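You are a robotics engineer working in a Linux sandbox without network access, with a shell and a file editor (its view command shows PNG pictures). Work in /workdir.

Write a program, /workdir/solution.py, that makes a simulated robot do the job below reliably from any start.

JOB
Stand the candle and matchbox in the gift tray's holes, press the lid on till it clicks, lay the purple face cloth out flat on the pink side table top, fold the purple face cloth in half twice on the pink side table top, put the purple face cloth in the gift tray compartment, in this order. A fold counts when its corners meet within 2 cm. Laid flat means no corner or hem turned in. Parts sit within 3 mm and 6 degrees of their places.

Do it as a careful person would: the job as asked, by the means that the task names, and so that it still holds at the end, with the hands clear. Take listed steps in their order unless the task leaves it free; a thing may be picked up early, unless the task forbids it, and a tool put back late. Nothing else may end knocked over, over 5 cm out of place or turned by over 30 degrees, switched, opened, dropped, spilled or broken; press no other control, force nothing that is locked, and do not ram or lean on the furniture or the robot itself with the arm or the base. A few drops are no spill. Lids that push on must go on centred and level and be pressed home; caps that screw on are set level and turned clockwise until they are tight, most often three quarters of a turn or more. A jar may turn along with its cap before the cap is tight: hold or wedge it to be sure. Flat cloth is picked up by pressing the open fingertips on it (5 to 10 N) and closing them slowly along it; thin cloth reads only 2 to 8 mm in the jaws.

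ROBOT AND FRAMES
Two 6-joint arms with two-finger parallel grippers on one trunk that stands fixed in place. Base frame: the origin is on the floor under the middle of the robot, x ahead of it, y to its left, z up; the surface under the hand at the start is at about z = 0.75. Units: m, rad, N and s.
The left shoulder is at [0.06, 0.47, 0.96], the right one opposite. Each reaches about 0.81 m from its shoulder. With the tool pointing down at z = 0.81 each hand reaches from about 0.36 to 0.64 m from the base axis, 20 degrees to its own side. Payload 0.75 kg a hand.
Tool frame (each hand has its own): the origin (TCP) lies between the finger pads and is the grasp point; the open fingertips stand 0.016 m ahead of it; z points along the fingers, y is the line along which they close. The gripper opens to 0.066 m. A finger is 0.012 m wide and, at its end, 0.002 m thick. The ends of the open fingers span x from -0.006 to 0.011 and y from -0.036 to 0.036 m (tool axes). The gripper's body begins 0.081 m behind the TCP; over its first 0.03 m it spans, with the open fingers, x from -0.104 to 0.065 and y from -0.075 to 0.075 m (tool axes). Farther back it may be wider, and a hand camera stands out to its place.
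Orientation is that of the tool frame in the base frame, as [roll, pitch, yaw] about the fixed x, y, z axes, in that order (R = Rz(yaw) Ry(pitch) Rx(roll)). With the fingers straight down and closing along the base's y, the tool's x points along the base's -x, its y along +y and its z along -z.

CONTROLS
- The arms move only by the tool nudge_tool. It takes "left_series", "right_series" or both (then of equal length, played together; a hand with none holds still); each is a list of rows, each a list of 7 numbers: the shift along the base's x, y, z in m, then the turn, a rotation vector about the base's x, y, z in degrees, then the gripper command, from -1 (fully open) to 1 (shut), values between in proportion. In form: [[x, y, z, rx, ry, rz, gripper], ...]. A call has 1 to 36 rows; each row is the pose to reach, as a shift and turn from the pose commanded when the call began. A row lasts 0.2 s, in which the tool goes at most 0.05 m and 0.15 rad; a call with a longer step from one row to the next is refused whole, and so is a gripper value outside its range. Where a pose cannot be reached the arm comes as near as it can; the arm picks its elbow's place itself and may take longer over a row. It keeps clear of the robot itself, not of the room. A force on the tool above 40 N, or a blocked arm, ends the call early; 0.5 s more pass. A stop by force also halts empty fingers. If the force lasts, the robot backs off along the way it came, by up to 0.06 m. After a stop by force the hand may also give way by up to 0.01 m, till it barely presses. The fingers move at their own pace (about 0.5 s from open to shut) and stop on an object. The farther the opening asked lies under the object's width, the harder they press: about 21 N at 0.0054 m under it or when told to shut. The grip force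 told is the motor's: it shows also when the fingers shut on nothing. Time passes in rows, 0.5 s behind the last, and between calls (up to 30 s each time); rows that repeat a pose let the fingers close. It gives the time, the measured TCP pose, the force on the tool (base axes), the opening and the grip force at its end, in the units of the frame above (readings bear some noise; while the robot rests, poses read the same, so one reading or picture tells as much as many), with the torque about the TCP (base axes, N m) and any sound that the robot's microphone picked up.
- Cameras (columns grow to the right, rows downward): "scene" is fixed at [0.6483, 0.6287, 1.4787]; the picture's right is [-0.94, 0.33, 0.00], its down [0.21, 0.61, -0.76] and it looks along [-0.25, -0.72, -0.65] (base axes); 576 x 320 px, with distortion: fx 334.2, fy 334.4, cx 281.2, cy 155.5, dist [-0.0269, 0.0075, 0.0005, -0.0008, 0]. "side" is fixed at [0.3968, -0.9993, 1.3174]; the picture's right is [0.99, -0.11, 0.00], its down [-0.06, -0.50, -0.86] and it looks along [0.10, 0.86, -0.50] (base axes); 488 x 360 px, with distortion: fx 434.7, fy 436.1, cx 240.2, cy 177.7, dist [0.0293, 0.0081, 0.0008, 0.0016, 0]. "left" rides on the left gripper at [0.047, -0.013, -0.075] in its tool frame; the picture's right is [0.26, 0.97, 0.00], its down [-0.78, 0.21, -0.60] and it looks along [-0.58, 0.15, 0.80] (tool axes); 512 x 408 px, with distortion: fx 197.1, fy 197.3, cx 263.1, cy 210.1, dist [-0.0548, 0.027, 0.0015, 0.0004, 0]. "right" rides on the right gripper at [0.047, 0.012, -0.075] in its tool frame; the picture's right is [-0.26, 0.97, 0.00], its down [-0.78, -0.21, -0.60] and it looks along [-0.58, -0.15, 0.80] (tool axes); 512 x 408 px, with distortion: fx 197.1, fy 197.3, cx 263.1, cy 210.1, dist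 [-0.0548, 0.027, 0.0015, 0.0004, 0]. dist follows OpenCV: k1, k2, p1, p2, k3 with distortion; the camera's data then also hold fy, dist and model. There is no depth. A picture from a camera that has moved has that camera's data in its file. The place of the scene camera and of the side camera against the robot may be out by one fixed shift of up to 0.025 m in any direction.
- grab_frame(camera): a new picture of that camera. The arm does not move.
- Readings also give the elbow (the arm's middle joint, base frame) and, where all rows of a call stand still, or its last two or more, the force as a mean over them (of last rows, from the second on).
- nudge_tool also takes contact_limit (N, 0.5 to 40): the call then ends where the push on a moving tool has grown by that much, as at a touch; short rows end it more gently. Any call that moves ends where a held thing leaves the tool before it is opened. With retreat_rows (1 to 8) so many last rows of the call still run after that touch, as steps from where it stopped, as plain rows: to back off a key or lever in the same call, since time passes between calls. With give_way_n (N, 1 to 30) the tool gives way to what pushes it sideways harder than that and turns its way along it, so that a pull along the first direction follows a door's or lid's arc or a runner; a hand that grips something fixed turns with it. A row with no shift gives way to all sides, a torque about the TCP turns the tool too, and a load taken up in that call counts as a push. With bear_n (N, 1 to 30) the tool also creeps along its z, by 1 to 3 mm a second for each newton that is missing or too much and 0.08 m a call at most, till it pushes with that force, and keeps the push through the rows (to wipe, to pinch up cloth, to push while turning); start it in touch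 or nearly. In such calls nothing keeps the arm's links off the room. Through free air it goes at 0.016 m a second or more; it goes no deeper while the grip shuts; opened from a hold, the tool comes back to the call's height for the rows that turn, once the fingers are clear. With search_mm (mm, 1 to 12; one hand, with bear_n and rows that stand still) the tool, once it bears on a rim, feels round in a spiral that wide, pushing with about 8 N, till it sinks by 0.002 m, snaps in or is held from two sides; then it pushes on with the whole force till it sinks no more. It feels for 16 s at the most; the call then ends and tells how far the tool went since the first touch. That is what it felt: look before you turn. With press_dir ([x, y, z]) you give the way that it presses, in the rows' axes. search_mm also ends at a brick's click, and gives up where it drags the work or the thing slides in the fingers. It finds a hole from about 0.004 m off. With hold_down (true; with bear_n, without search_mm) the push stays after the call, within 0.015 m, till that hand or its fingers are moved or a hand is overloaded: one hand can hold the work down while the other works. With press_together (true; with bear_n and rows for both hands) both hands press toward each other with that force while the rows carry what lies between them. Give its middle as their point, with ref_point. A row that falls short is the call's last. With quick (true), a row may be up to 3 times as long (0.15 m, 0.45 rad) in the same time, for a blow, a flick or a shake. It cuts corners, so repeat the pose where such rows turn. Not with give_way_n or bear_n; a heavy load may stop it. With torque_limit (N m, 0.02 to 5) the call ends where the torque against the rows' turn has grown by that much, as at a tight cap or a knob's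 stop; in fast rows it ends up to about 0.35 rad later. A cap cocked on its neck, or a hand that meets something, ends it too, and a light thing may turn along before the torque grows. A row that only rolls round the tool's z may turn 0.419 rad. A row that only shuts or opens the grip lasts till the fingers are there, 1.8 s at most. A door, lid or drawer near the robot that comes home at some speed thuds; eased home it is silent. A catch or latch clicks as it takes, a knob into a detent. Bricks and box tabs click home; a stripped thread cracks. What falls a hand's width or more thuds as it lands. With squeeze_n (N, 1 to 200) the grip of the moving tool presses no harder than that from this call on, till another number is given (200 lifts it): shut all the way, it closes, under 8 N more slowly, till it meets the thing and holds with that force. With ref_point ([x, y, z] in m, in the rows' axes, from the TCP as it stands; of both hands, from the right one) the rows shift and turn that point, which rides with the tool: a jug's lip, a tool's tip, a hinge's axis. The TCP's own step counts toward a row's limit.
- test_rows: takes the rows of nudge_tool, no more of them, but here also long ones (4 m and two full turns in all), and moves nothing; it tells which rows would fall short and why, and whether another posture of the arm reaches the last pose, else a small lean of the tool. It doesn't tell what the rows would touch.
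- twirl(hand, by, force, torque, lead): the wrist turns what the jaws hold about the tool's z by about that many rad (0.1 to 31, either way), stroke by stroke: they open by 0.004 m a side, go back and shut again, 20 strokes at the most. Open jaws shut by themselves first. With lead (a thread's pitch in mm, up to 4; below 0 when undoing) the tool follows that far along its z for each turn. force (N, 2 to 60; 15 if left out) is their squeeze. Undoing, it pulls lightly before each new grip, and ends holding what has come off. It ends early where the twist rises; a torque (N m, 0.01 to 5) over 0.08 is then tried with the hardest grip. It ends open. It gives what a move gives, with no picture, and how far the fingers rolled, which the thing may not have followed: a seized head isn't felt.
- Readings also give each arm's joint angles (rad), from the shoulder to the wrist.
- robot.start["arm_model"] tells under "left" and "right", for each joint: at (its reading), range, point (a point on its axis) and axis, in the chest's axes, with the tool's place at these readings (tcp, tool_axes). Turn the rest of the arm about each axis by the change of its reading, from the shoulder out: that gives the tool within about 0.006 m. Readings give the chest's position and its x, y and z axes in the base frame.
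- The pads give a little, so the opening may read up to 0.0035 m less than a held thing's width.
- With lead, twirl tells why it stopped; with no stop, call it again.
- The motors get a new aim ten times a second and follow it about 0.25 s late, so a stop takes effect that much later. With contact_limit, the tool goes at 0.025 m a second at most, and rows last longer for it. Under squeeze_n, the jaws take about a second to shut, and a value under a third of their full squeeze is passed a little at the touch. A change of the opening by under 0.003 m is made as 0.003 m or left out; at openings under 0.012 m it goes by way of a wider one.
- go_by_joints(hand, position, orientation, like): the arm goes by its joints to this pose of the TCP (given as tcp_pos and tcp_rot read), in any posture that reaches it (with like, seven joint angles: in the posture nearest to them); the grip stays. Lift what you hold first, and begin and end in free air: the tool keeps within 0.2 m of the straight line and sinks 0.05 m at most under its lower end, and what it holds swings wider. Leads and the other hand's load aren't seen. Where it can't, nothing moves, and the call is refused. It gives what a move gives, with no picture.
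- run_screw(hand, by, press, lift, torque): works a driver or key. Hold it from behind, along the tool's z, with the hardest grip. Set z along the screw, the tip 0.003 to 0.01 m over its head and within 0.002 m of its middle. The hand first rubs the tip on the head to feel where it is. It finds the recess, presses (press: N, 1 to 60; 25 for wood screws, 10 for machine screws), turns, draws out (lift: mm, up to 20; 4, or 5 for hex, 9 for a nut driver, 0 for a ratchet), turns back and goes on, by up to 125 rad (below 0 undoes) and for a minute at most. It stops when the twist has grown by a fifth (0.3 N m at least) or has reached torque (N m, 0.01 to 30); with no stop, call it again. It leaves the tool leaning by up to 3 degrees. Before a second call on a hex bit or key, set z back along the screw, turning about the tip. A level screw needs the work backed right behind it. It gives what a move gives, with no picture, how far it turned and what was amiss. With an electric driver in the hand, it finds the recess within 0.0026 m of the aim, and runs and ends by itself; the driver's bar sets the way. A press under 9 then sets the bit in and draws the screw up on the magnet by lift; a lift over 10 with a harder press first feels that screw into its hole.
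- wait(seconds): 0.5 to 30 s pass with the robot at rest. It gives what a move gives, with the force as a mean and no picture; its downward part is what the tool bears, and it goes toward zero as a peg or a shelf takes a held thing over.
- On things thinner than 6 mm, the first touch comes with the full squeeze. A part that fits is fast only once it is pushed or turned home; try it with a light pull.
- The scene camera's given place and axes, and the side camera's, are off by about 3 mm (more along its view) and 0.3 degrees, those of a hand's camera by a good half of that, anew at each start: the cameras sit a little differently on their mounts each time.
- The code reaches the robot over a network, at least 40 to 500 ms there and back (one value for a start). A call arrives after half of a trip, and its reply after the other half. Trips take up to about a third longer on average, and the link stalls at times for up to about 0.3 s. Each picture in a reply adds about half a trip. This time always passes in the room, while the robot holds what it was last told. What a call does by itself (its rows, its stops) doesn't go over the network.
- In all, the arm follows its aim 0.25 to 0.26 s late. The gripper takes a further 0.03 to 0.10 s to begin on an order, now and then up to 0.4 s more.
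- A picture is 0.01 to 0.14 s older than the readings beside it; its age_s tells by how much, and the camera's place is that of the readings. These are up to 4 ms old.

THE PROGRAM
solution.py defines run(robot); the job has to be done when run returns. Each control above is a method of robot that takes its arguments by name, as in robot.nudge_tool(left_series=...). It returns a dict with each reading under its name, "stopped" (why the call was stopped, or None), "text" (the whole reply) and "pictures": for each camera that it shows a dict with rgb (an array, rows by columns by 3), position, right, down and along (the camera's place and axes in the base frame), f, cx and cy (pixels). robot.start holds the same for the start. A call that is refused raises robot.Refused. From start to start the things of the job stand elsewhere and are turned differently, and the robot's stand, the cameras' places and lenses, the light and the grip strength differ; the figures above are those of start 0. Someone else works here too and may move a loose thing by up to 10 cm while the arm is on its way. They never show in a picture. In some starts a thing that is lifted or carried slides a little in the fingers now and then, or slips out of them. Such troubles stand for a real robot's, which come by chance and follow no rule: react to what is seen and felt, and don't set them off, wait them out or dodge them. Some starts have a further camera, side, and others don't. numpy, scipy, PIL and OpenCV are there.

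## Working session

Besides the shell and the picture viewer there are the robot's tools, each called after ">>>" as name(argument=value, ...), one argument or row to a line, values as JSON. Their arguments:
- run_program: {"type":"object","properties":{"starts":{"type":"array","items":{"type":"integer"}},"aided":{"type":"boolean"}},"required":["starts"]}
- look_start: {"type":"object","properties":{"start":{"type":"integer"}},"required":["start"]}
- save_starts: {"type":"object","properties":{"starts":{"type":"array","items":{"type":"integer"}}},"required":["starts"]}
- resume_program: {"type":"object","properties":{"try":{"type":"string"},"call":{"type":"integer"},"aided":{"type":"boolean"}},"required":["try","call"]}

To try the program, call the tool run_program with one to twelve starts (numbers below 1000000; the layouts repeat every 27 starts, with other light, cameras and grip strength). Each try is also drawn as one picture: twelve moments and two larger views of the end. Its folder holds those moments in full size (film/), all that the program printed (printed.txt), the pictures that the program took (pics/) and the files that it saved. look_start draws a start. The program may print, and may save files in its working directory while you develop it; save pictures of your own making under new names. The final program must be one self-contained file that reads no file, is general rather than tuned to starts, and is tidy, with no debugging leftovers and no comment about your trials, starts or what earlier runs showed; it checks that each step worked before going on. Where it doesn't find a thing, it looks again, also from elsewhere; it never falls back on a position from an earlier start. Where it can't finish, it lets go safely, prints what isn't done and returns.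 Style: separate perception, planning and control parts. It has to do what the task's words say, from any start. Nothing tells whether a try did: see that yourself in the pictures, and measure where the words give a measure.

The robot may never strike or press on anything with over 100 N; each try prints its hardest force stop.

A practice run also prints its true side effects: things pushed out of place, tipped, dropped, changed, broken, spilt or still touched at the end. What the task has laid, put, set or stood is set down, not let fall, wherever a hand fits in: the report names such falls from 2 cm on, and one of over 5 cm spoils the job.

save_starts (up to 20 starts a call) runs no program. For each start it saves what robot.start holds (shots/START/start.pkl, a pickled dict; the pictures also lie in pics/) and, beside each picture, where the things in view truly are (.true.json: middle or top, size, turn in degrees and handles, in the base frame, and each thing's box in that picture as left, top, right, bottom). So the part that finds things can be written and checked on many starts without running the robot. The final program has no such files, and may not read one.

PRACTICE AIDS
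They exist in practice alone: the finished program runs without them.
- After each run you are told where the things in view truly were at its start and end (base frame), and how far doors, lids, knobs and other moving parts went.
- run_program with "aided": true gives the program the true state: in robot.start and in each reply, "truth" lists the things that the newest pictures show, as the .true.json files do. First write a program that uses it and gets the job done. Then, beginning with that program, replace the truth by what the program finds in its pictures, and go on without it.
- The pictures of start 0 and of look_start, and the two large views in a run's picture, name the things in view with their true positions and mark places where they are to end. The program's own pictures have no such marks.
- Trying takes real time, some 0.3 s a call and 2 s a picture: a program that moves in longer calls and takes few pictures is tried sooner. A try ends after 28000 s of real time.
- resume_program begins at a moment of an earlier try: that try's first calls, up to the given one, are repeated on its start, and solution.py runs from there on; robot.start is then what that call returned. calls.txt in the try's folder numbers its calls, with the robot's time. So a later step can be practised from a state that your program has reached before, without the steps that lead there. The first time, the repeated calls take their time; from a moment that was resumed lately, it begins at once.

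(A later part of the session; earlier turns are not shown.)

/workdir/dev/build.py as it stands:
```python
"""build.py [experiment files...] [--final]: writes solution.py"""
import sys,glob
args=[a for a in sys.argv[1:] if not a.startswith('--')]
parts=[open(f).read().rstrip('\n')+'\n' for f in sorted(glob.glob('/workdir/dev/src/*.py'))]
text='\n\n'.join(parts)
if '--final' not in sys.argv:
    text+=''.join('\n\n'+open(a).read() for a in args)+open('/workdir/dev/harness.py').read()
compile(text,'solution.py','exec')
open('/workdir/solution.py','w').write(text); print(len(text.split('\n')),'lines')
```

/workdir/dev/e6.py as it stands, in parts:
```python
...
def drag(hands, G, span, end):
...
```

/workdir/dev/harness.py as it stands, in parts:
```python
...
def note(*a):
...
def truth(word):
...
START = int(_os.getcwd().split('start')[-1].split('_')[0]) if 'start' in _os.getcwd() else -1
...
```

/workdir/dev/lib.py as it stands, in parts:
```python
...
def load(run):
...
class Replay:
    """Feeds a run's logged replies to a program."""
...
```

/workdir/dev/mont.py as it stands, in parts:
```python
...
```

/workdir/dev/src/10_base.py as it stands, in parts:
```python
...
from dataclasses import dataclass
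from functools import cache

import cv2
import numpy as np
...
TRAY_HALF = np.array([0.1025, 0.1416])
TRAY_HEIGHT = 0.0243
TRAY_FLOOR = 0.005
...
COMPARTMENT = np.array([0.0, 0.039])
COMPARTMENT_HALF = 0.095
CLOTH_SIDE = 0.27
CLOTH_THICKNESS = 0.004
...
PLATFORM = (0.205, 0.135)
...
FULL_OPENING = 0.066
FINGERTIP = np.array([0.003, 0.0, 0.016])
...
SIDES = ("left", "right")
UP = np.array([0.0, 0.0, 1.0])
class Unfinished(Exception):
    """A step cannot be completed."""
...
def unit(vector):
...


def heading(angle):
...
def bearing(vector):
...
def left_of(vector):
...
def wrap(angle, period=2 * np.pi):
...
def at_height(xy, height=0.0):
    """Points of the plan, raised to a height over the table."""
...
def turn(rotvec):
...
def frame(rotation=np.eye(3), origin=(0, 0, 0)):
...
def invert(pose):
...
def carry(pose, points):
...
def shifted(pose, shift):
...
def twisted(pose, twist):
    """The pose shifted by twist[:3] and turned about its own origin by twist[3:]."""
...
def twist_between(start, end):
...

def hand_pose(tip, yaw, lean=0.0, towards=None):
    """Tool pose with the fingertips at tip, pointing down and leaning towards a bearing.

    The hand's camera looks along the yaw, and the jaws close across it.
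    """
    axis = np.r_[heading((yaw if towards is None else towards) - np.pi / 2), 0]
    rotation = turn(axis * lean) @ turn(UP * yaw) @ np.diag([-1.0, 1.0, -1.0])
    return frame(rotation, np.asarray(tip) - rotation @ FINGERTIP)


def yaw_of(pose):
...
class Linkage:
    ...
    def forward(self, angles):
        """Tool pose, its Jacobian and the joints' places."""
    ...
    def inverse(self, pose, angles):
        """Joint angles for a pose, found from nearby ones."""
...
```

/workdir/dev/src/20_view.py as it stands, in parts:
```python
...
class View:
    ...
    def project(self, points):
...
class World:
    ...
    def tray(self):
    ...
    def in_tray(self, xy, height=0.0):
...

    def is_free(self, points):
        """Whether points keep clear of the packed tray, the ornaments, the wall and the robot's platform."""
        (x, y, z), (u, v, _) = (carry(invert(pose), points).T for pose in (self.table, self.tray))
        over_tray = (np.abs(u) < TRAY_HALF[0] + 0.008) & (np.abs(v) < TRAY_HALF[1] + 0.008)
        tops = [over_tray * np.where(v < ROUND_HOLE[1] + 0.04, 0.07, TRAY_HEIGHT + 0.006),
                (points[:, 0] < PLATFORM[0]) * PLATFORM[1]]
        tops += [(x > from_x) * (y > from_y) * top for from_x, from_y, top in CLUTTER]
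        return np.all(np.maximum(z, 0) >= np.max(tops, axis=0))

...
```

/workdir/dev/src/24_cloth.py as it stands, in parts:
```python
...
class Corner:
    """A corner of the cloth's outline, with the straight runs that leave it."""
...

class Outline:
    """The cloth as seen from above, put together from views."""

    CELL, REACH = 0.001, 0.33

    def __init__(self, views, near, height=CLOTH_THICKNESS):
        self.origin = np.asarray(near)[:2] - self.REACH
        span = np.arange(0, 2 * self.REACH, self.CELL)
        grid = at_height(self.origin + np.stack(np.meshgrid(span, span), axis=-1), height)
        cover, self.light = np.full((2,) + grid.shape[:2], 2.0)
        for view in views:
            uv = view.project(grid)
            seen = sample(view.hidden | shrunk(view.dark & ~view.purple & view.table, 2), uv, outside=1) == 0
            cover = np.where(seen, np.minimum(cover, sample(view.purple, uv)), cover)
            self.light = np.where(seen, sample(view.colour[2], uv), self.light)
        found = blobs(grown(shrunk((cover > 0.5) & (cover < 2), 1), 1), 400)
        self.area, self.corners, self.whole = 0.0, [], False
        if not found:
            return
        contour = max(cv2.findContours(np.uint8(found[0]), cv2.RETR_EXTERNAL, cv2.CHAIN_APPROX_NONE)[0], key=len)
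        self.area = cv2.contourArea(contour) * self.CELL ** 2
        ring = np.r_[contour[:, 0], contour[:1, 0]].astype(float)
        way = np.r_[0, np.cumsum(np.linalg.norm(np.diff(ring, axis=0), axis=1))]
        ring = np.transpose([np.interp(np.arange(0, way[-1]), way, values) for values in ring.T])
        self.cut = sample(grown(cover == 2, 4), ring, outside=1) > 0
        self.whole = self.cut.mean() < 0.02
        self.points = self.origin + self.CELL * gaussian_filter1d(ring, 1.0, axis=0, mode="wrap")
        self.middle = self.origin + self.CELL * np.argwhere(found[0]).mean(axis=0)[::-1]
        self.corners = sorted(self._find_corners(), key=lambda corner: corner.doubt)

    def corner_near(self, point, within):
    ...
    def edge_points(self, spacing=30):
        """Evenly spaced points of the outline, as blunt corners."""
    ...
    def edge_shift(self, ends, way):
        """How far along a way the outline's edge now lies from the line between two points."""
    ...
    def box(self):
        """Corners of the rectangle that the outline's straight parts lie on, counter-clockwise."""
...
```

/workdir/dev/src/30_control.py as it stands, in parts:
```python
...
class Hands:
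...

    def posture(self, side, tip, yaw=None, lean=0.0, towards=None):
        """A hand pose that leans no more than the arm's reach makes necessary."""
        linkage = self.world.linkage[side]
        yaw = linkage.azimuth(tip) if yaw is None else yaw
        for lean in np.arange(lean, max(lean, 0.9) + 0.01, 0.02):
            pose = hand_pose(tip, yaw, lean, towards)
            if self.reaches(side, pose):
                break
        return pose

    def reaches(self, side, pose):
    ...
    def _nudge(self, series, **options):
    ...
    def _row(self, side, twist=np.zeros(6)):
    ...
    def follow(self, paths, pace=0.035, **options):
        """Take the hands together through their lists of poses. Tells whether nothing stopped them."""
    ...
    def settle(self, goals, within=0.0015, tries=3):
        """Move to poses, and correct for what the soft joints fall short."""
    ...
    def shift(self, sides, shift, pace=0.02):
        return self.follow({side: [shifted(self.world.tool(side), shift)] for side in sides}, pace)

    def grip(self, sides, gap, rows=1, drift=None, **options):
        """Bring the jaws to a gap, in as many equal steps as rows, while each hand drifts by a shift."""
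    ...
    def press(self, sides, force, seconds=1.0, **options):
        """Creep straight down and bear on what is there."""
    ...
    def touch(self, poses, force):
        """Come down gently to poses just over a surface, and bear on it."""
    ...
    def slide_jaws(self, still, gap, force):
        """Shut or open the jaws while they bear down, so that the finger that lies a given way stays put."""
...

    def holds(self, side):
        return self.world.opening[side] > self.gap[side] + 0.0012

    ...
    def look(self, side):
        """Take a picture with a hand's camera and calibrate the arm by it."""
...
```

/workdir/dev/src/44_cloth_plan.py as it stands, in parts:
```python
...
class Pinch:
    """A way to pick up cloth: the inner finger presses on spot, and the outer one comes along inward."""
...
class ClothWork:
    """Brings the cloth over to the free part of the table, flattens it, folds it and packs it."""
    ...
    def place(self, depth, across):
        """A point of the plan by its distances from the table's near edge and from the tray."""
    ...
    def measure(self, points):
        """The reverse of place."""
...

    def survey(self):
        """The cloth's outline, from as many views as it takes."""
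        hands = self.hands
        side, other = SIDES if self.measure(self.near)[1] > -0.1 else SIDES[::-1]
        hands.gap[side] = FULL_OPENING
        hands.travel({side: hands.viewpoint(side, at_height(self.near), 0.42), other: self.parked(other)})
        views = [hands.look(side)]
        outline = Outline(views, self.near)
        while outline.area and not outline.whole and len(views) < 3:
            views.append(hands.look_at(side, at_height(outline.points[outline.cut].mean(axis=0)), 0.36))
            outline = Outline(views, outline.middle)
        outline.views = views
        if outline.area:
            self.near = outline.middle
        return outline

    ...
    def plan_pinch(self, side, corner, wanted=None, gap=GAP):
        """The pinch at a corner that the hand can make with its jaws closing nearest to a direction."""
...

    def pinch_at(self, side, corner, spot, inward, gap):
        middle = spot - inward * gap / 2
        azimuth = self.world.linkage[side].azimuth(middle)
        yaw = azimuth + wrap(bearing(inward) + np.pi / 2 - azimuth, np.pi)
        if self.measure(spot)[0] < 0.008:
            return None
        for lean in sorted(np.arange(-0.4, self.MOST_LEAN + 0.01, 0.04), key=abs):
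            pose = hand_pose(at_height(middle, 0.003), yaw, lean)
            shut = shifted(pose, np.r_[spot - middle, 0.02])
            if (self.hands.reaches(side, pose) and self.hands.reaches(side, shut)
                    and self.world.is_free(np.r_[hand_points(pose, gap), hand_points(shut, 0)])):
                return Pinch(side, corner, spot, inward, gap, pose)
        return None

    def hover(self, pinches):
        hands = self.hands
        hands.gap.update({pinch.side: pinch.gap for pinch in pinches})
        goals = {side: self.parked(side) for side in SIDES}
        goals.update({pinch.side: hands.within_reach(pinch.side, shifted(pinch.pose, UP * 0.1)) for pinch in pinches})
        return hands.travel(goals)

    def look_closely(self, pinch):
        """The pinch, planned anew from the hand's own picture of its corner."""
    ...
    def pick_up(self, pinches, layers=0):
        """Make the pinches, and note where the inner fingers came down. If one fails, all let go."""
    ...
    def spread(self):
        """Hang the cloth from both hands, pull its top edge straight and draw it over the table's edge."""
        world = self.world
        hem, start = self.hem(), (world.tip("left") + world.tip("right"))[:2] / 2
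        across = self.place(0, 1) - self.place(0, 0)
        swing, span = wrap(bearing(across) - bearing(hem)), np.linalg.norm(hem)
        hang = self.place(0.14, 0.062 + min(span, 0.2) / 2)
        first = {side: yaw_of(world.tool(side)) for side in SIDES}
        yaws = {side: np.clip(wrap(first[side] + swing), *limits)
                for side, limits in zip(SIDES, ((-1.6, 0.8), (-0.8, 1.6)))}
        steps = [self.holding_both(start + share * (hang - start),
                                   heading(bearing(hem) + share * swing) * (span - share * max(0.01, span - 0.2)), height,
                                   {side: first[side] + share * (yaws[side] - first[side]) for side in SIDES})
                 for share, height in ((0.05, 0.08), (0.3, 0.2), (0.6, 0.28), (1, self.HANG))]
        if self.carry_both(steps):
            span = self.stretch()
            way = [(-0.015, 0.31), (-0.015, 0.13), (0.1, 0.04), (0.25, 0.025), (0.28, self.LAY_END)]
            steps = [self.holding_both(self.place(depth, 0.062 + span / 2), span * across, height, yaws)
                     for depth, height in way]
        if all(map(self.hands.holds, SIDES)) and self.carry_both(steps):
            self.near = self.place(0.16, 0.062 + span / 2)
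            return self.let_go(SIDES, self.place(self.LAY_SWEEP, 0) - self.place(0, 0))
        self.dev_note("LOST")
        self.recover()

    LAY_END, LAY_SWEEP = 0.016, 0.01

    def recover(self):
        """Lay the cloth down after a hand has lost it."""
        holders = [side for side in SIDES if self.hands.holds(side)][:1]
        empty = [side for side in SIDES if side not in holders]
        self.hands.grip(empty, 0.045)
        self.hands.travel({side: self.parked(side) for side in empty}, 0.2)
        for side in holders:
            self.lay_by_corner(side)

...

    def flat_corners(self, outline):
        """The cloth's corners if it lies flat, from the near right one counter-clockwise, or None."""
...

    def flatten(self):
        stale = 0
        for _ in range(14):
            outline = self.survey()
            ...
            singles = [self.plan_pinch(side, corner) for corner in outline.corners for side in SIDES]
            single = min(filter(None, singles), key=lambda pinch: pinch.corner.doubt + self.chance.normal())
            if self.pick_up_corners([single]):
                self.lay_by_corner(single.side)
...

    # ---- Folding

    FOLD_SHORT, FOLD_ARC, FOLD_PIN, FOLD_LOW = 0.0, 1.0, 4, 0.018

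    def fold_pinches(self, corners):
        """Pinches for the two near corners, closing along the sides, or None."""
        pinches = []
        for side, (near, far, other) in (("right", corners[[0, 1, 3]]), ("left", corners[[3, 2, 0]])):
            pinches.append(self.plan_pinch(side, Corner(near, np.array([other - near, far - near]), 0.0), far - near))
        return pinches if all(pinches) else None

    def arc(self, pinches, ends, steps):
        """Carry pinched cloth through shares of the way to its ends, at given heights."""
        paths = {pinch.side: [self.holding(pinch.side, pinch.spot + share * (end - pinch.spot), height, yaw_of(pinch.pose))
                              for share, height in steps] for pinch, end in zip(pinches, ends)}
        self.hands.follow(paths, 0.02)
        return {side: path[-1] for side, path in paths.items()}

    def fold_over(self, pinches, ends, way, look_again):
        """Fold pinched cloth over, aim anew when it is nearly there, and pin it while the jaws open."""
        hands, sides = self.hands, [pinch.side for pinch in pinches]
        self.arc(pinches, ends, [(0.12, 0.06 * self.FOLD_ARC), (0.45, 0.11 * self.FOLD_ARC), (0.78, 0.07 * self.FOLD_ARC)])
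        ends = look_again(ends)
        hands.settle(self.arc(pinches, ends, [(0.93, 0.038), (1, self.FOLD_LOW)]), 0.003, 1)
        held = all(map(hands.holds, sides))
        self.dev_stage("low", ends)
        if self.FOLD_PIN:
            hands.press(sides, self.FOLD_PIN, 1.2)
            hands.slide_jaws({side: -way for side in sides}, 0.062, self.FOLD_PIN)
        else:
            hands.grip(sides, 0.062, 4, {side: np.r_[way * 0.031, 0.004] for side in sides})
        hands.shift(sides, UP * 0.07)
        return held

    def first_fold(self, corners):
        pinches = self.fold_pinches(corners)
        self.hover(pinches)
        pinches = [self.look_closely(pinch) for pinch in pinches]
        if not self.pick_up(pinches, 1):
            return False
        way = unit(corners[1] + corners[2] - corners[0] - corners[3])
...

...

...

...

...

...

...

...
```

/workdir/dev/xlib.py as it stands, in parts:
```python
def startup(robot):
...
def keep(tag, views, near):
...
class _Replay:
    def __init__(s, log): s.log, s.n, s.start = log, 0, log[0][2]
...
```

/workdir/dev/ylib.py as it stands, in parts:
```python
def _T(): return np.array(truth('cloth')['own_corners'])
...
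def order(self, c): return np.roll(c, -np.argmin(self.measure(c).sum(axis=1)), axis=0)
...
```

```bash
cd /workdir; python3 - <<'E'
import re
def sub(path, old, new, count=1):
    s=open(path).read(); assert old in s, (path, old); open(path,'w').write(s.replace(old,new,count))
B='dev/src/10_base.py'
sub(B,'''def hand_pose(tip, yaw, lean=0.0, towards=None):
    """Tool pose with the fingertips at tip, pointing down and leaning towards a bearing.

    The hand's camera looks along the yaw, and the jaws close across it.
    """
    axis = np.r_[heading((yaw if towards is None else towards) - np.pi / 2), 0]
    rotation = turn(axis * lean) @ turn(UP * yaw) @ np.diag([-1.0, 1.0, -1.0])
    return frame(rotation, np.asarray(tip) - rotation @ FINGERTIP)
''','''def upright(yaw):
    """A hand's rotation with the fingers straight down. Its camera looks along the yaw, its jaws close across it."""
    return turn(UP * yaw) @ np.diag([-1.0, 1.0, -1.0])


def leaning(rotation, lean, towards):
    """A hand's rotation with the fingers swung towards a bearing."""
    return turn(np.r_[heading(towards - np.pi / 2), 0] * lean) @ rotation


def tip_pose(tip, rotation):
    return frame(rotation, np.asarray(tip) - rotation @ FINGERTIP)


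def hand_pose(tip, yaw, lean=0.0, towards=None):
    return tip_pose(tip, leaning(upright(yaw), lean, yaw if towards is None else towards))
''')
V='dev/src/20_view.py'
sub(V,'''    def is_free(self, points):''','''    def floor(self, point):
        """The height over the table of what a cloth would lie on at a point."""
        local = carry(invert(self.tray), at_height(point))[:2]
        if np.all(np.abs(local - COMPARTMENT) < COMPARTMENT_HALF):
            return TRAY_FLOOR
        return TRAY_HEIGHT * np.all(np.abs(local) < TRAY_HALF)

    def is_free(self, points):''')
sub(V,'''        over_tray = (np.abs(u) < TRAY_HALF[0] + 0.008) & (np.abs(v) < TRAY_HALF[1] + 0.008)
''','''        over_tray = (np.abs(u) < TRAY_HALF[0] + 0.008) & (np.abs(v) < TRAY_HALF[1] + 0.008)
        over_tray &= np.maximum(np.abs(u), np.abs(v - COMPARTMENT[1])) > COMPARTMENT_HALF - 0.008
''')
C='dev/src/24_cloth.py'
sub(C,'''    def __init__(self, views, near, height=CLOTH_THICKNESS):''','''    def __init__(self, views, near, heights=(CLOTH_THICKNESS,)):''')
sub(C,'''        grid = at_height(self.origin + np.stack(np.meshgrid(span, span), axis=-1), height)
        cover, self.light = np.full((2,) + grid.shape[:2], 2.0)
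        for view in views:
            uv = view.project(grid)
''','''        grid = self.origin + np.stack(np.meshgrid(span, span), axis=-1)
        cover, self.light = np.full((2,) + grid.shape[:2], 2.0)
        for view, height in product(views, heights):
            uv = view.project(at_height(grid, height))
''')
sub(B,'from functools import cache\n','from functools import cache\nfrom itertools import product\n')
H='dev/src/30_control.py'
sub(H,'''    def posture(self, side, tip, yaw=None, lean=0.0, towards=None):
        """A hand pose that leans no more than the arm's reach makes necessary."""
        linkage = self.world.linkage[side]
        yaw = linkage.azimuth(tip) if yaw is None else yaw
        for lean in np.arange(lean, max(lean, 0.9) + 0.01, 0.02):
            pose = hand_pose(tip, yaw, lean, towards)
            if self.reaches(side, pose):
                break
        return pose
''','''    def posture(self, side, tip, rotation=None, spare=np.zeros(3)):
        """A pose with the fingertips at tip, leaning away from a rotation no more than the arm's reach needs.

        From there the hand can go on by the shift spare.
        """
        azimuth = self.world.linkage[side].azimuth(tip)
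        rotation = upright(azimuth) if rotation is None else rotation
        for lean in np.arange(0, 0.91, 0.02):
            pose = tip_pose(tip, leaning(rotation, lean, azimuth))
            if self.reaches(side, pose) and self.reaches(side, shifted(pose, spare)):
                break
        return pose
''')
P='dev/src/44_cloth_plan.py'
s=open(P).read()
s=s[:s.index('    # ---- Folding')]+'''    # ---- Folding

    SHEAR, OVER, OVER2, SHARE2 = 0.007, 0.003, 0.006, 0.5

    def fold_pinches(self, corners):
        """Pinches for the two near corners, closing along the sides, or None."""
        pinches = []
        for side, (near, far, other) in (("right", corners[[0, 1, 3]]), ("left", corners[[3, 2, 0]])):
            pinches.append(self.plan_pinch(side, Corner(near, np.array([other - near, far - near]), 0.0), far - near))
        return pinches if all(pinches) else None

    def arc(self, pinches, ends, way, steps):
        """Carry pinched cloth through shares of the way to its ends, at given heights. The jaws end up mirrored."""
        paths = {}
        for pinch, end in zip(pinches, ends):
            spin = 2 * wrap(bearing(way) - bearing(pinch.inward))
            paths[pinch.side] = [self.hands.posture(pinch.side, at_height(pinch.spot + share * (end - pinch.spot), height),
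                                                    turn(UP * share * spin) @ pinch.pose[:3, :3], np.r_[0.03 * way, 0.01])
                                 for share, height in steps]
        self.hands.follow(paths, 0.02)
        return {side: path[-1] for side, path in paths.items()}

    def fold_over(self, pinches, ends, way, height, aim_anew):
        """Fold pinched cloth over, aim anew when it is nearly there, and pin it while the jaws open."""
        hands, sides = self.hands, [pinch.side for pinch in pinches]
        self.arc(pinches, ends, way, [(0.12, 0.06), (0.45, 0.11), (0.78, 0.07)])
        hands.settle(self.arc(pinches, aim_anew(), way, [(0.93, height + 0.02), (1, height)]), 0.003, 1)
        self.dev_stage("low")
        hands.press(sides, 4, 1.2)
        hands.slide_jaws({side: -way for side in sides}, 0.058, 4)
        hands.shift(sides, UP * 0.07)

    def first_fold(self, corners):
        """Lay the near hem on the far one, a little to the right, as the second fold will push it back."""
        pinches = self.fold_pinches(corners)
        self.hover(pinches)
        pinches = [self.look_closely(pinch) for pinch in pinches]
        if not self.pick_up(pinches, 1):
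            return
        way = unit(corners[1] + corners[2] - corners[0] - corners[3])
        offsets = np.array([pinch.spot - pinch.corner.point for pinch in pinches])
        offsets += np.outer(self.OVER - 2 * offsets @ way, way) - self.SHEAR * left_of(way)

        def aim_anew():
            seen = [Outline([self.hands.look(pinch.side)], far).corner_near(far, 0.03)
                    for pinch, far in zip(pinches, corners[1:3])]
            return [corner.point if corner else far for corner, far in zip(seen, corners[1:3])] + offsets

        self.near = corners.mean(axis=0) + way * CLOTH_SIDE / 4
        self.fold_over(pinches, corners[1:3] + offsets, way, 0.018, aim_anew)

    def second_fold(self, corners):
        """Lay the strip's left end on its right one."""
        start, end = corners[[3, 0]] + self.SHARE2 * (corners[[2, 1]] - corners[[3, 0]])
        way = unit(end - start)
        pinch = self.pinch_at("left", None, start + 0.042 * way, way, 0.056, 0.005)
        if not pinch:
            return
        self.hover([pinch])
        self.hands.look("left")
        if not self.pick_up([pinch]):
            return
        offset = pinch.spot - start
        end = end + offset + (self.OVER2 - 2 * offset @ way) * way

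        def aim_anew():
            outline = Outline([self.hands.look("left")], end, layer_heights(2))
            self.dev_note("AGAIN2", round(outline.edge_shift(corners[:2], way) * 1e3))
            return [end + way * outline.edge_shift(corners[:2], way)]

        self.near = corners.mean(axis=0) + way * CLOTH_SIDE / 4
        self.fold_over([pinch], [end], way, 0.026, aim_anew)

    # ---- Packing

    PACK_DEPTH, PACK_STEP, PACK_SHARE = 0.052, 0.018, 0.6

    def slide(self, side, corners, goal):
        """Press the open fingers on the folded cloth, and draw it to a place and square to the tray."""
        hands, middle = self.hands, corners.mean(axis=0)
        spin = wrap(bearing(self.world.tray[:, 0]) - bearing(corners[1] + corners[2] - corners[0] - corners[3]), np.pi / 2)
        hands.gap[side] = FULL_OPENING
        pose = hands.posture(side, at_height(middle, self.world.floor(middle) + 0.016), spare=np.r_[goal - middle, 0])
        self.hover([Pinch(side, None, middle, None, FULL_OPENING, pose)], 0.04)
        hands.touch({side: pose}, 3)
        hands.drag(side, np.r_[goal - middle, 0, UP * spin], 3)
        hands.shift([side], UP * 0.07)
        self.near = goal

    def pack(self, corners):
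        """Pinch all layers at their loose edge, and draw them over the tray's wall into the compartment."""
        hands, middle = self.hands, corners.mean(axis=0)
        way = unit(corners[2] + corners[3] - corners[0] - corners[1])
        spot = corners[0] + self.PACK_SHARE * (corners[1] - corners[0]) + self.PACK_DEPTH * way
        pinch = self.pinch_at("right", None, spot, way, FULL_OPENING, self.PACK_STEP)
        if not pinch:
            return
        self.hover([pinch])
        self.dev_view("hover", hands.look("right"))
        if not self.pick_up([pinch]):
            return
        self.dev_stage("pinched")
        self.near = self.world.in_tray(COMPARTMENT)[:2]
        goal = self.near + pinch.spot - middle
        steps = [(pinch.spot, 0.06), ((pinch.spot + goal) / 2, 0.07), (goal + 0.03 * way, 0.06), (goal, 0.035)]
        hands.follow({"right": [hands.posture("right", at_height(*step), pinch.pose[:3, :3]) for step in steps]}, 0.015)
        self.dev_stage("down")
        hands.grip(["right"], FULL_OPENING, 4, {"right": np.r_[-way * 0.03, 0.004]})
        hands.shift(["right"], UP * 0.08)
'''
open(P,'w').write(s)
sub(P,'''    def pinch_at(self, side, corner, spot, inward, gap):
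        middle = spot - inward * gap / 2''','''    def pinch_at(self, side, corner, spot, inward, gap, step=0.0):
        """A pinch that the hand can make, or None. The inner finger stands higher than the outer by step."""
        middle = spot - inward * gap / 2''')
sub(P,'''            pose = hand_pose(at_height(middle, 0.003), yaw, lean)
''','''            rotation = leaning(leaning(upright(yaw), lean, yaw), np.arcsin(step / gap), bearing(inward))
            pose = tip_pose(at_height(middle, self.world.floor(spot) + 0.003 + step / 2), rotation)
''')
sub(P,'def hover(self, pinches):','def hover(self, pinches, height=0.1):')
sub(P,'shifted(pinch.pose, UP * 0.1))','shifted(pinch.pose, UP * height))')
sub(P,'''    def survey(self):
        """The cloth's outline, from as many views as it takes."""
        hands = self.hands
        side, other = SIDES if self.measure(self.near)[1] > -0.1 else SIDES[::-1]''','''    def survey(self, layers=1):
        """The cloth's outline, from as many views as it takes."""
        hands, heights = self.hands, layer_heights(layers) + (layers > 1) * self.world.floor(self.near)
        side, other = SIDES if self.measure(self.near)[1] > -0.05 else SIDES[::-1]''')
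sub(P,'Outline(views, self.near)','Outline(views, self.near, heights)')
sub(P,'Outline(views, outline.middle)','Outline(views, outline.middle, heights)')
sub(C,'''class Outline:''','''def layer_heights(layers):
    """The heights between which the edges of a stack of cloth lie."""
    return np.unique([CLOTH_THICKNESS, 0.006 * layers - 0.002])


class Outline:''')
sub(H,'''    def holds(self, side):''','''    def drag(self, side, twist, force):
        """Shift and turn a hand while it bears down."""
        count = int(np.linalg.norm(twist * [1, 1, 1, 0.2, 0.2, 0.2]) / 0.012) + 2
        rows = [self._row(side, share * twist) for share in np.linspace(0, 1, count)[1:]]
        self._nudge({side: rows}, bear_n=force, press_dir=[0, 0, -1])

    def holds(self, side):''')
sub(P,'''            way = [(-0.015, 0.31), (-0.015, 0.13), (0.1, 0.04), (0.25, 0.025), (0.28, self.LAY_END)]''',
'''            far = np.clip(PLATFORM[0] + 0.347 - self.place(0, 0)[0], 0.28, 0.31)
            way = [(-0.015, 0.31), (-0.015, 0.13), (0.1, 0.04), (far - 0.03, 0.025), (far, 0.016)]''')
sub(P,'self.place(self.LAY_SWEEP, 0)','self.place(0.01, 0)')
sub(P,'''    LAY_END, LAY_SWEEP = 0.016, 0.01

''','')
sub(P,'for _ in range(14):','for _ in range(24):')
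sub(P,'''            single = min(filter(None, singles), key=lambda pinch: pinch.corner.doubt + self.chance.normal())
''','''            single = min(filter(None, singles), key=lambda pinch: pinch.corner.doubt + self.chance.normal(), default=None)
            single = single or self.pinch_anywhere(outline)
''')
sub(P,'''    def flat_corners(self, outline):''','''    def pinch_anywhere(self, outline):
        """A pinch at some point of the outline, or failing that inside it."""
        points = list(outline.edge_points())
        for index in self.chance.permutation(len(points)):
            point = points[index]
            for depth, side in product((self.DEPTH, 0.07), SIDES):
                pinch = self.pinch_at(side, point, point.point + depth * point.inward, point.inward, self.GAP)
                if pinch:
                    return pinch
        raise Unfinished("the cloth is out of reach")

    def flat_corners(self, outline):''')
E
cat >> dev/ylib.py <<'E'
ClothWork.dev_view = lambda self, tag, view: keep(tag, [view], self.near)
def spread4():
    T = _T(); return round(float(np.linalg.norm(T[:, None, :2] - T[:, :2], axis=2).max() * 1e3))
def ident(cw, corners):
    T0 = _T(); cw.idx = [np.argmin(np.linalg.norm(T0[:, :2] - c, axis=1)) for c in corners]
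def rel(cw):
    T = _T()[cw.idx]; T = np.c_[cw.measure(T[:, :2]) - cw.measure(T[1, :2]), T[:, 2] - 0.75]
    return ' '.join(str(np.int32(np.round(T[k] * 1e3))) for k in (0, 3, 2))
E
cat > dev/e12.py <<'E'
def run(robot):
    w, hands = startup(robot); cw = ClothWork(hands); cw.near = _T()[:, :2].mean(0); rng = np.random.default_rng(START)
    for loop in range(6):
        if robot.n > 800: break
        cw.snapping = 0; corners = cw.flatten(); ident(cw, corners)
        note('FLAT', robot.n, truth('cloth')['lies_open'])
        cw.SHEAR = (0.0, 0.007, 0.014)[(START + loop) % 3]; cw.OVER2 = rng.choice([0.002, 0.008]); cw.SHARE2 = rng.choice([0.5, 0.7])
        cw.PACK_STEP, cw.PACK_SHARE = rng.choice([0.014, 0.02]), rng.choice([0.55, 0.75])
        cw.first_fold(corners); o = cw.survey(2); cw.dev_survey(o, 'f1'); T = _T()[cw.idx]; box = order(cw, o.box())
        e = cw.measure(T[[0, 3], :2]) - cw.measure(T[[1, 2], :2])
        note('R FOLD1', cw.SHEAR, *np.int32(np.round(e * 1e3)))
        if np.abs(e).max() > 0.03: continue
        cw.second_fold(box); o = cw.survey(4); cw.dev_survey(o, 'f2'); note('R FOLD2', cw.OVER2, cw.SHARE2, rel(cw), spread4())
        if spread4() > 45: continue
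        cw.slide('left', order(cw, o.box()), cw.place(cw.measure(w.in_tray(COMPARTMENT)[:2])[0], 0.118))
        o = cw.survey(4); cw.dev_survey(o, 'slid'); note('R SLID', spread4())
        cw.snapping = 1; cw.pack(order(cw, o.box())); o = cw.survey(4); cw.dev_survey(o, 'packed')
        note('R PACK', cw.PACK_STEP, cw.PACK_SHARE, rel(cw), spread4(), 'at', np.int32((np.array(truth('cloth')['centre'][:2]) - w.in_tray(COMPARTMENT)[:2]) * 1e3))
E
python3 dev/build.py dev/xlib.py dev/ylib.py dev/e12.py; grep -n "posture(" dev/src/*.py dev/xlib.py | cut -c1-160
```

```text
1628 lines
dev/src/30_control.py:27:    def posture(self, side, tip, rotation=None, spare=np.zeros(3)):
dev/src/44_cloth_plan.py:38:        return self.hands.posture(side, at_height(self.place(0.1, 0.42 if side == "left" else -0.17), 0.2))
dev/src/44_cloth_plan.py:302:            paths[pinch.side] = [self.hands.posture(pinch.side, at_height(pinch.spot + share * (end - pinch.spot), height),
dev/src/44_cloth_plan.py:368:        pose = hands.posture(side, at_height(middle, self.world.floor(middle) + 0.016), spare=np.r_[goal - middle, 0])
dev/src/44_cloth_plan.py:391:        hands.follow({"right": [hands.posture("right", at_height(*step), pinch.pose[:3, :3]) for step in steps]}, 0.015)
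dev/xlib.py:11:    hands.travel({'left': hands.posture('left', np.array([0.38, 0.33, 0.98])), 'right': hands.viewpoint('right', w.in_tray([0.17, -0.02]), 0.4)})
```

```bash
cd /workdir; cat > dev/fake.py <<'E'
"""A kinematic stand-in, to catch exceptions offline: exec after lib.py."""
exec(open('/workdir/dev/xlib.py').read()); exec(open('/workdir/dev/ylib.py').read())
import pickle as _pk
_TRUTH={}
note=print
def truth(word): return next((t for n,t in _TRUTH.items() if word in n and 'compartment' not in n),None)
keep=snap=lambda *a:None
class Fake:
    class Refused(Exception): pass
    def __init__(s,w,log,width=0.004): s.w,s.start,s.n,s.width=w,log[0][2],0,width; s.r=dict(s.start); s.short=[]; s._sync()
    def _sync(s):
        for h in SIDES:
            s.r[h+'_tcp_pos']=s.w.reading[h][:3,3]; s.r[h+'_tcp_rot']=Rotation.from_matrix(s.w.reading[h][:3,:3]).as_euler('xyz'); q=np.zeros(7); q[s.w.linkage[h].real]=s.w.angles[h]; s.r[h+'_joint angles']=q
    def nudge_tool(s,**kw):
        s.n+=1; s._sync(); s.r=dict(s.r,stopped=None,text='')
        for h in SIDES:
            if h+'_series' in kw:
                rows=np.array(kw[h+'_series']); assert 1<=len(rows)<=36
                d=np.diff(np.r_[np.zeros((1,7)),rows],axis=0); assert np.linalg.norm(d[:,:3],axis=1).max()<=0.05
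                L=s.w.linkage[h]; q=s.w.angles[h]
                for r in rows:
                    P=twisted(s.w.reading[h],np.r_[r[:3],np.radians(r[3:6])]); q=L.inverse(P,q); e=np.linalg.norm(twist_between(L.forward(q)[0],P))
                    if e>0.012: s.short.append((s.n,h,round(e,3)))
                s.r[h+'_tcp_pos']=P[:3,3]; s.r[h+'_tcp_rot']=Rotation.from_matrix(P[:3,:3]).as_euler('xyz'); Q=np.zeros(7); Q[L.real]=q; s.r[h+'_joint angles']=Q
                s.r[h+'_width']=max((1-rows[-1,6])/2*0.066,s.width)
        return s.r
    def grab_frame(s,camera):
        s.n+=1; p=dict(s.start['pictures'][camera])
        if camera in SIDES:
            P=s.w.reading[camera]@s.w.told_mount[camera]; p.update(right=P[:3,0],down=P[:3,1],along=P[:3,2],position=P[:3,3])
        return dict(s.r,pictures={camera:p})
def faked(run):
    log=load(run); rp=Replay(log); _TRUTH.update(rp.truth)
    for _,_,r in log[:12]:
        for t in r.get('truth',[]) or []: _TRUTH[t['name']]=t
    w,hands=startup(rp); hands.robot=Fake(w,log); w.register=lambda *a,**k:None
    return w,hands
E
cat > dev/t26.py <<'E'
exec(open('/workdir/dev/lib.py').read()); exec(open('/workdir/dev/fake.py').read())
for run,far in (('017_start0',0.29),('017_start8',0.315)):
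    w,hands=faked(run); cw=ClothWork(hands); cw.near=np.array([.4,.1])
    fol=hands.follow
    def spy(paths,*a,**k):
        print('   ',hands.robot.n,*[f"{h} {np.int32(cw.measure(carry(p[-1],FINGERTIP))*1e3)} lean {np.arccos(-p[-1][2,2]):.2f} yaw {np.degrees(yaw_of(p[-1])):.0f}" for h,p in paths.items()]); return fol(paths,*a,**k)
    hands.follow=spy
    box=lambda d0,d1,a0,a1:np.array([cw.place(d0,a0),cw.place(d1,a0),cw.place(d1,a1),cw.place(d0,a1)])
    cw.dev_close=lambda *a:None; cw.dev_note=lambda *a:None
    cw.first_fold(box(far-.275,far,.045,.32)); print('f2'); cw.second_fold(box(far-.14,far,.045,.32)); print('slide')
    cw.slide('left',box(far-.14,far,.045,.185),cw.place(.14,.118)); print('pack'); cw.pack(box(.07,.21,.048,.188)); print(hands.robot.short)
E
python3 dev/t26.py 2>&1 | grep -v -E '^(calib|orient|\[ ?0)' | cut -c1-150
```

```text
    0 left [ 27 309] lean 0.00 yaw -90 right [27 55] lean 0.00 yaw 90
    3 right [27 55] lean 0.00 yaw 90 left [ 27 309] lean 0.00 yaw -90
    7 right [59 52] lean 0.01 yaw 90 left [ 56 312] lean 0.01 yaw -89
    8 right [209  46] lean 0.34 yaw 88 left [211 307] lean 0.00 yaw -90
    11 right [253  45] lean 0.46 yaw 87 left [256 305] lean 0.00 yaw -90
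    15 right [288  45] lean 0.46 yaw 87 left [292 304] lean 0.01 yaw -90
f2
    16 left [219 306] lean 0.09 yaw -0 right [ 100 -170] lean 0.00 yaw 41
    18 left [219 306] lean 0.09 yaw -0
    22 left [218 273] lean 0.09 yaw -0
    23 left [218 123] lean 0.09 yaw -0
Traceback (most recent call last):
  File "/workdir/dev/t26.py", line 10, in <module>
    cw.first_fold(box(far-.275,far,.045,.32)); print('f2'); cw.second_fold(box(far-.14,far,.045,.32)); print('slide')
                                                            ~~~~~~~~~~~~~~^^^^^^^^^^^^^^^^^^^^^^^^^^^
  File "/workdir/dev/src/44_cloth_plan.py", line 357, in second_fold
    self.fold_over([pinch], [end], way, 0.026, aim_anew)
    ~~~~~~~~~~~~~~^^^^^^^^^^^^^^^^^^^^^^^^^^^^^^^^^^^^^^
  File "/workdir/dev/src/44_cloth_plan.py", line 312, in fold_over
    hands.settle(self.arc(pinches, aim_anew(), way, [(0.93, height + 0.02), (1, height)]), 0.003, 1)
                                   ~~~~~~~~^^
  File "/workdir/dev/src/44_cloth_plan.py", line 353, in aim_anew
    self.dev_note("AGAIN2", round(outline.edge_shift(corners[:2], way) * 1e3))
                                  ~~~~~~~~~~~~~~~~~~^^^^^^^^^^^^^^^^^^
  File "/workdir/dev/src/24_cloth.py", line 63, in edge_shift
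    along = (self.points - ends[0]) @ (ends[1] - ends[0]) / np.sum((ends[1] - ends[0]) ** 2)
             ^^^^^^^^^^^
AttributeError: 'Outline' object has no attribute 'points'
```

```bash
cd /workdir; python3 - <<'E'
C='dev/src/24_cloth.py'; s=open(C).read()
s=s.replace("        self.area, self.corners, self.whole = 0.0, [], False\n","        self.area, self.corners, self.whole = 0.0, [], False\n        self.points, self.cut = np.zeros((0, 2)), np.zeros(0, bool)\n")
open(C,'w').write(s)
E
python3 dev/t26.py 2>&1 | grep -v -E '^(calib|orient|\[ ?0)' | cut -c1-150 | tail -n +13; python3 dev/build.py dev/xlib.py dev/ylib.py dev/e12.py
```

```text
    26 left [218  80] lean 0.19 yaw -1
    30 left [222  43] lean 0.20 yaw -1
slide
    31 left [220 114] lean 0.00 yaw -43 right [ 100 -170] lean 0.00 yaw 41
    32 left [220 114] lean 0.00 yaw -43
    35 left [138 117] lean 0.01 yaw -43
pack
    36 left [100 420] lean 0.00 yaw -16 right [154  66] lean 0.29 yaw -0
    38 right [154  66] lean 0.29 yaw -0
    42 right [154 101] lean 0.28 yaw -0
    43 right [ 154 -126] lean 0.29 yaw -0
    45 right [ 148 -162] lean 0.26 yaw -0
[]
    0 left [ 52 309] lean 0.00 yaw -91 right [50 54] lean 0.32 yaw 98
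    3 right [50 54] lean 0.32 yaw 98 left [ 52 309] lean 0.00 yaw -91
    7 right [78 57] lean 0.32 yaw 98 left [ 80 311] lean 0.00 yaw -90
    8 right [238  51] lean 0.39 yaw 85 left [236 306] lean 0.00 yaw -91
    11 right [284  49] lean 0.52 yaw 81 left [282 304] lean 0.00 yaw -91
    12 right [284  49] lean 0.52 yaw 81
    16 right [321  53] lean 0.53 yaw 81 left [317 303] lean 0.01 yaw -90
f2
    17 left [245 306] lean 0.10 yaw -1 right [  99 -170] lean 0.00 yaw 45
    19 left [245 306] lean 0.10 yaw -1
    23 left [243 273] lean 0.10 yaw -1
    24 left [243 123] lean 0.10 yaw -1
    26 left [243  80] lean 0.14 yaw -1
    27 left [243  80] lean 0.14 yaw -1
    31 left [246  42] lean 0.14 yaw -1
slide
    32 left [245 114] lean 0.00 yaw -44 right [  99 -170] lean 0.00 yaw 45
    33 left [245 114] lean 0.00 yaw -44
    36 left [136 114] lean 0.01 yaw -43
pack
    37 left [ 99 420] lean 0.00 yaw -18 right [154  66] lean 0.28 yaw -1
    39 right [154  66] lean 0.28 yaw -1
    43 right [150 103] lean 0.27 yaw 0
    44 right [ 150 -124] lean 0.28 yaw -1
    46 right [ 144 -161] lean 0.25 yaw -1
[]
1629 lines
```

```bash
cd /workdir; sed -i 's/return self.follow({side: \[shifted(self.world.tool(side), shift)\] for side in sides}, pace)/return self.follow({side: [self.within_reach(side, shifted(self.world.tool(side), shift))] for side in sides}, pace)/' dev/src/30_control.py; python3 dev/build.py dev/xlib.py dev/ylib.py dev/e12.py
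```

```text
1629 lines
```

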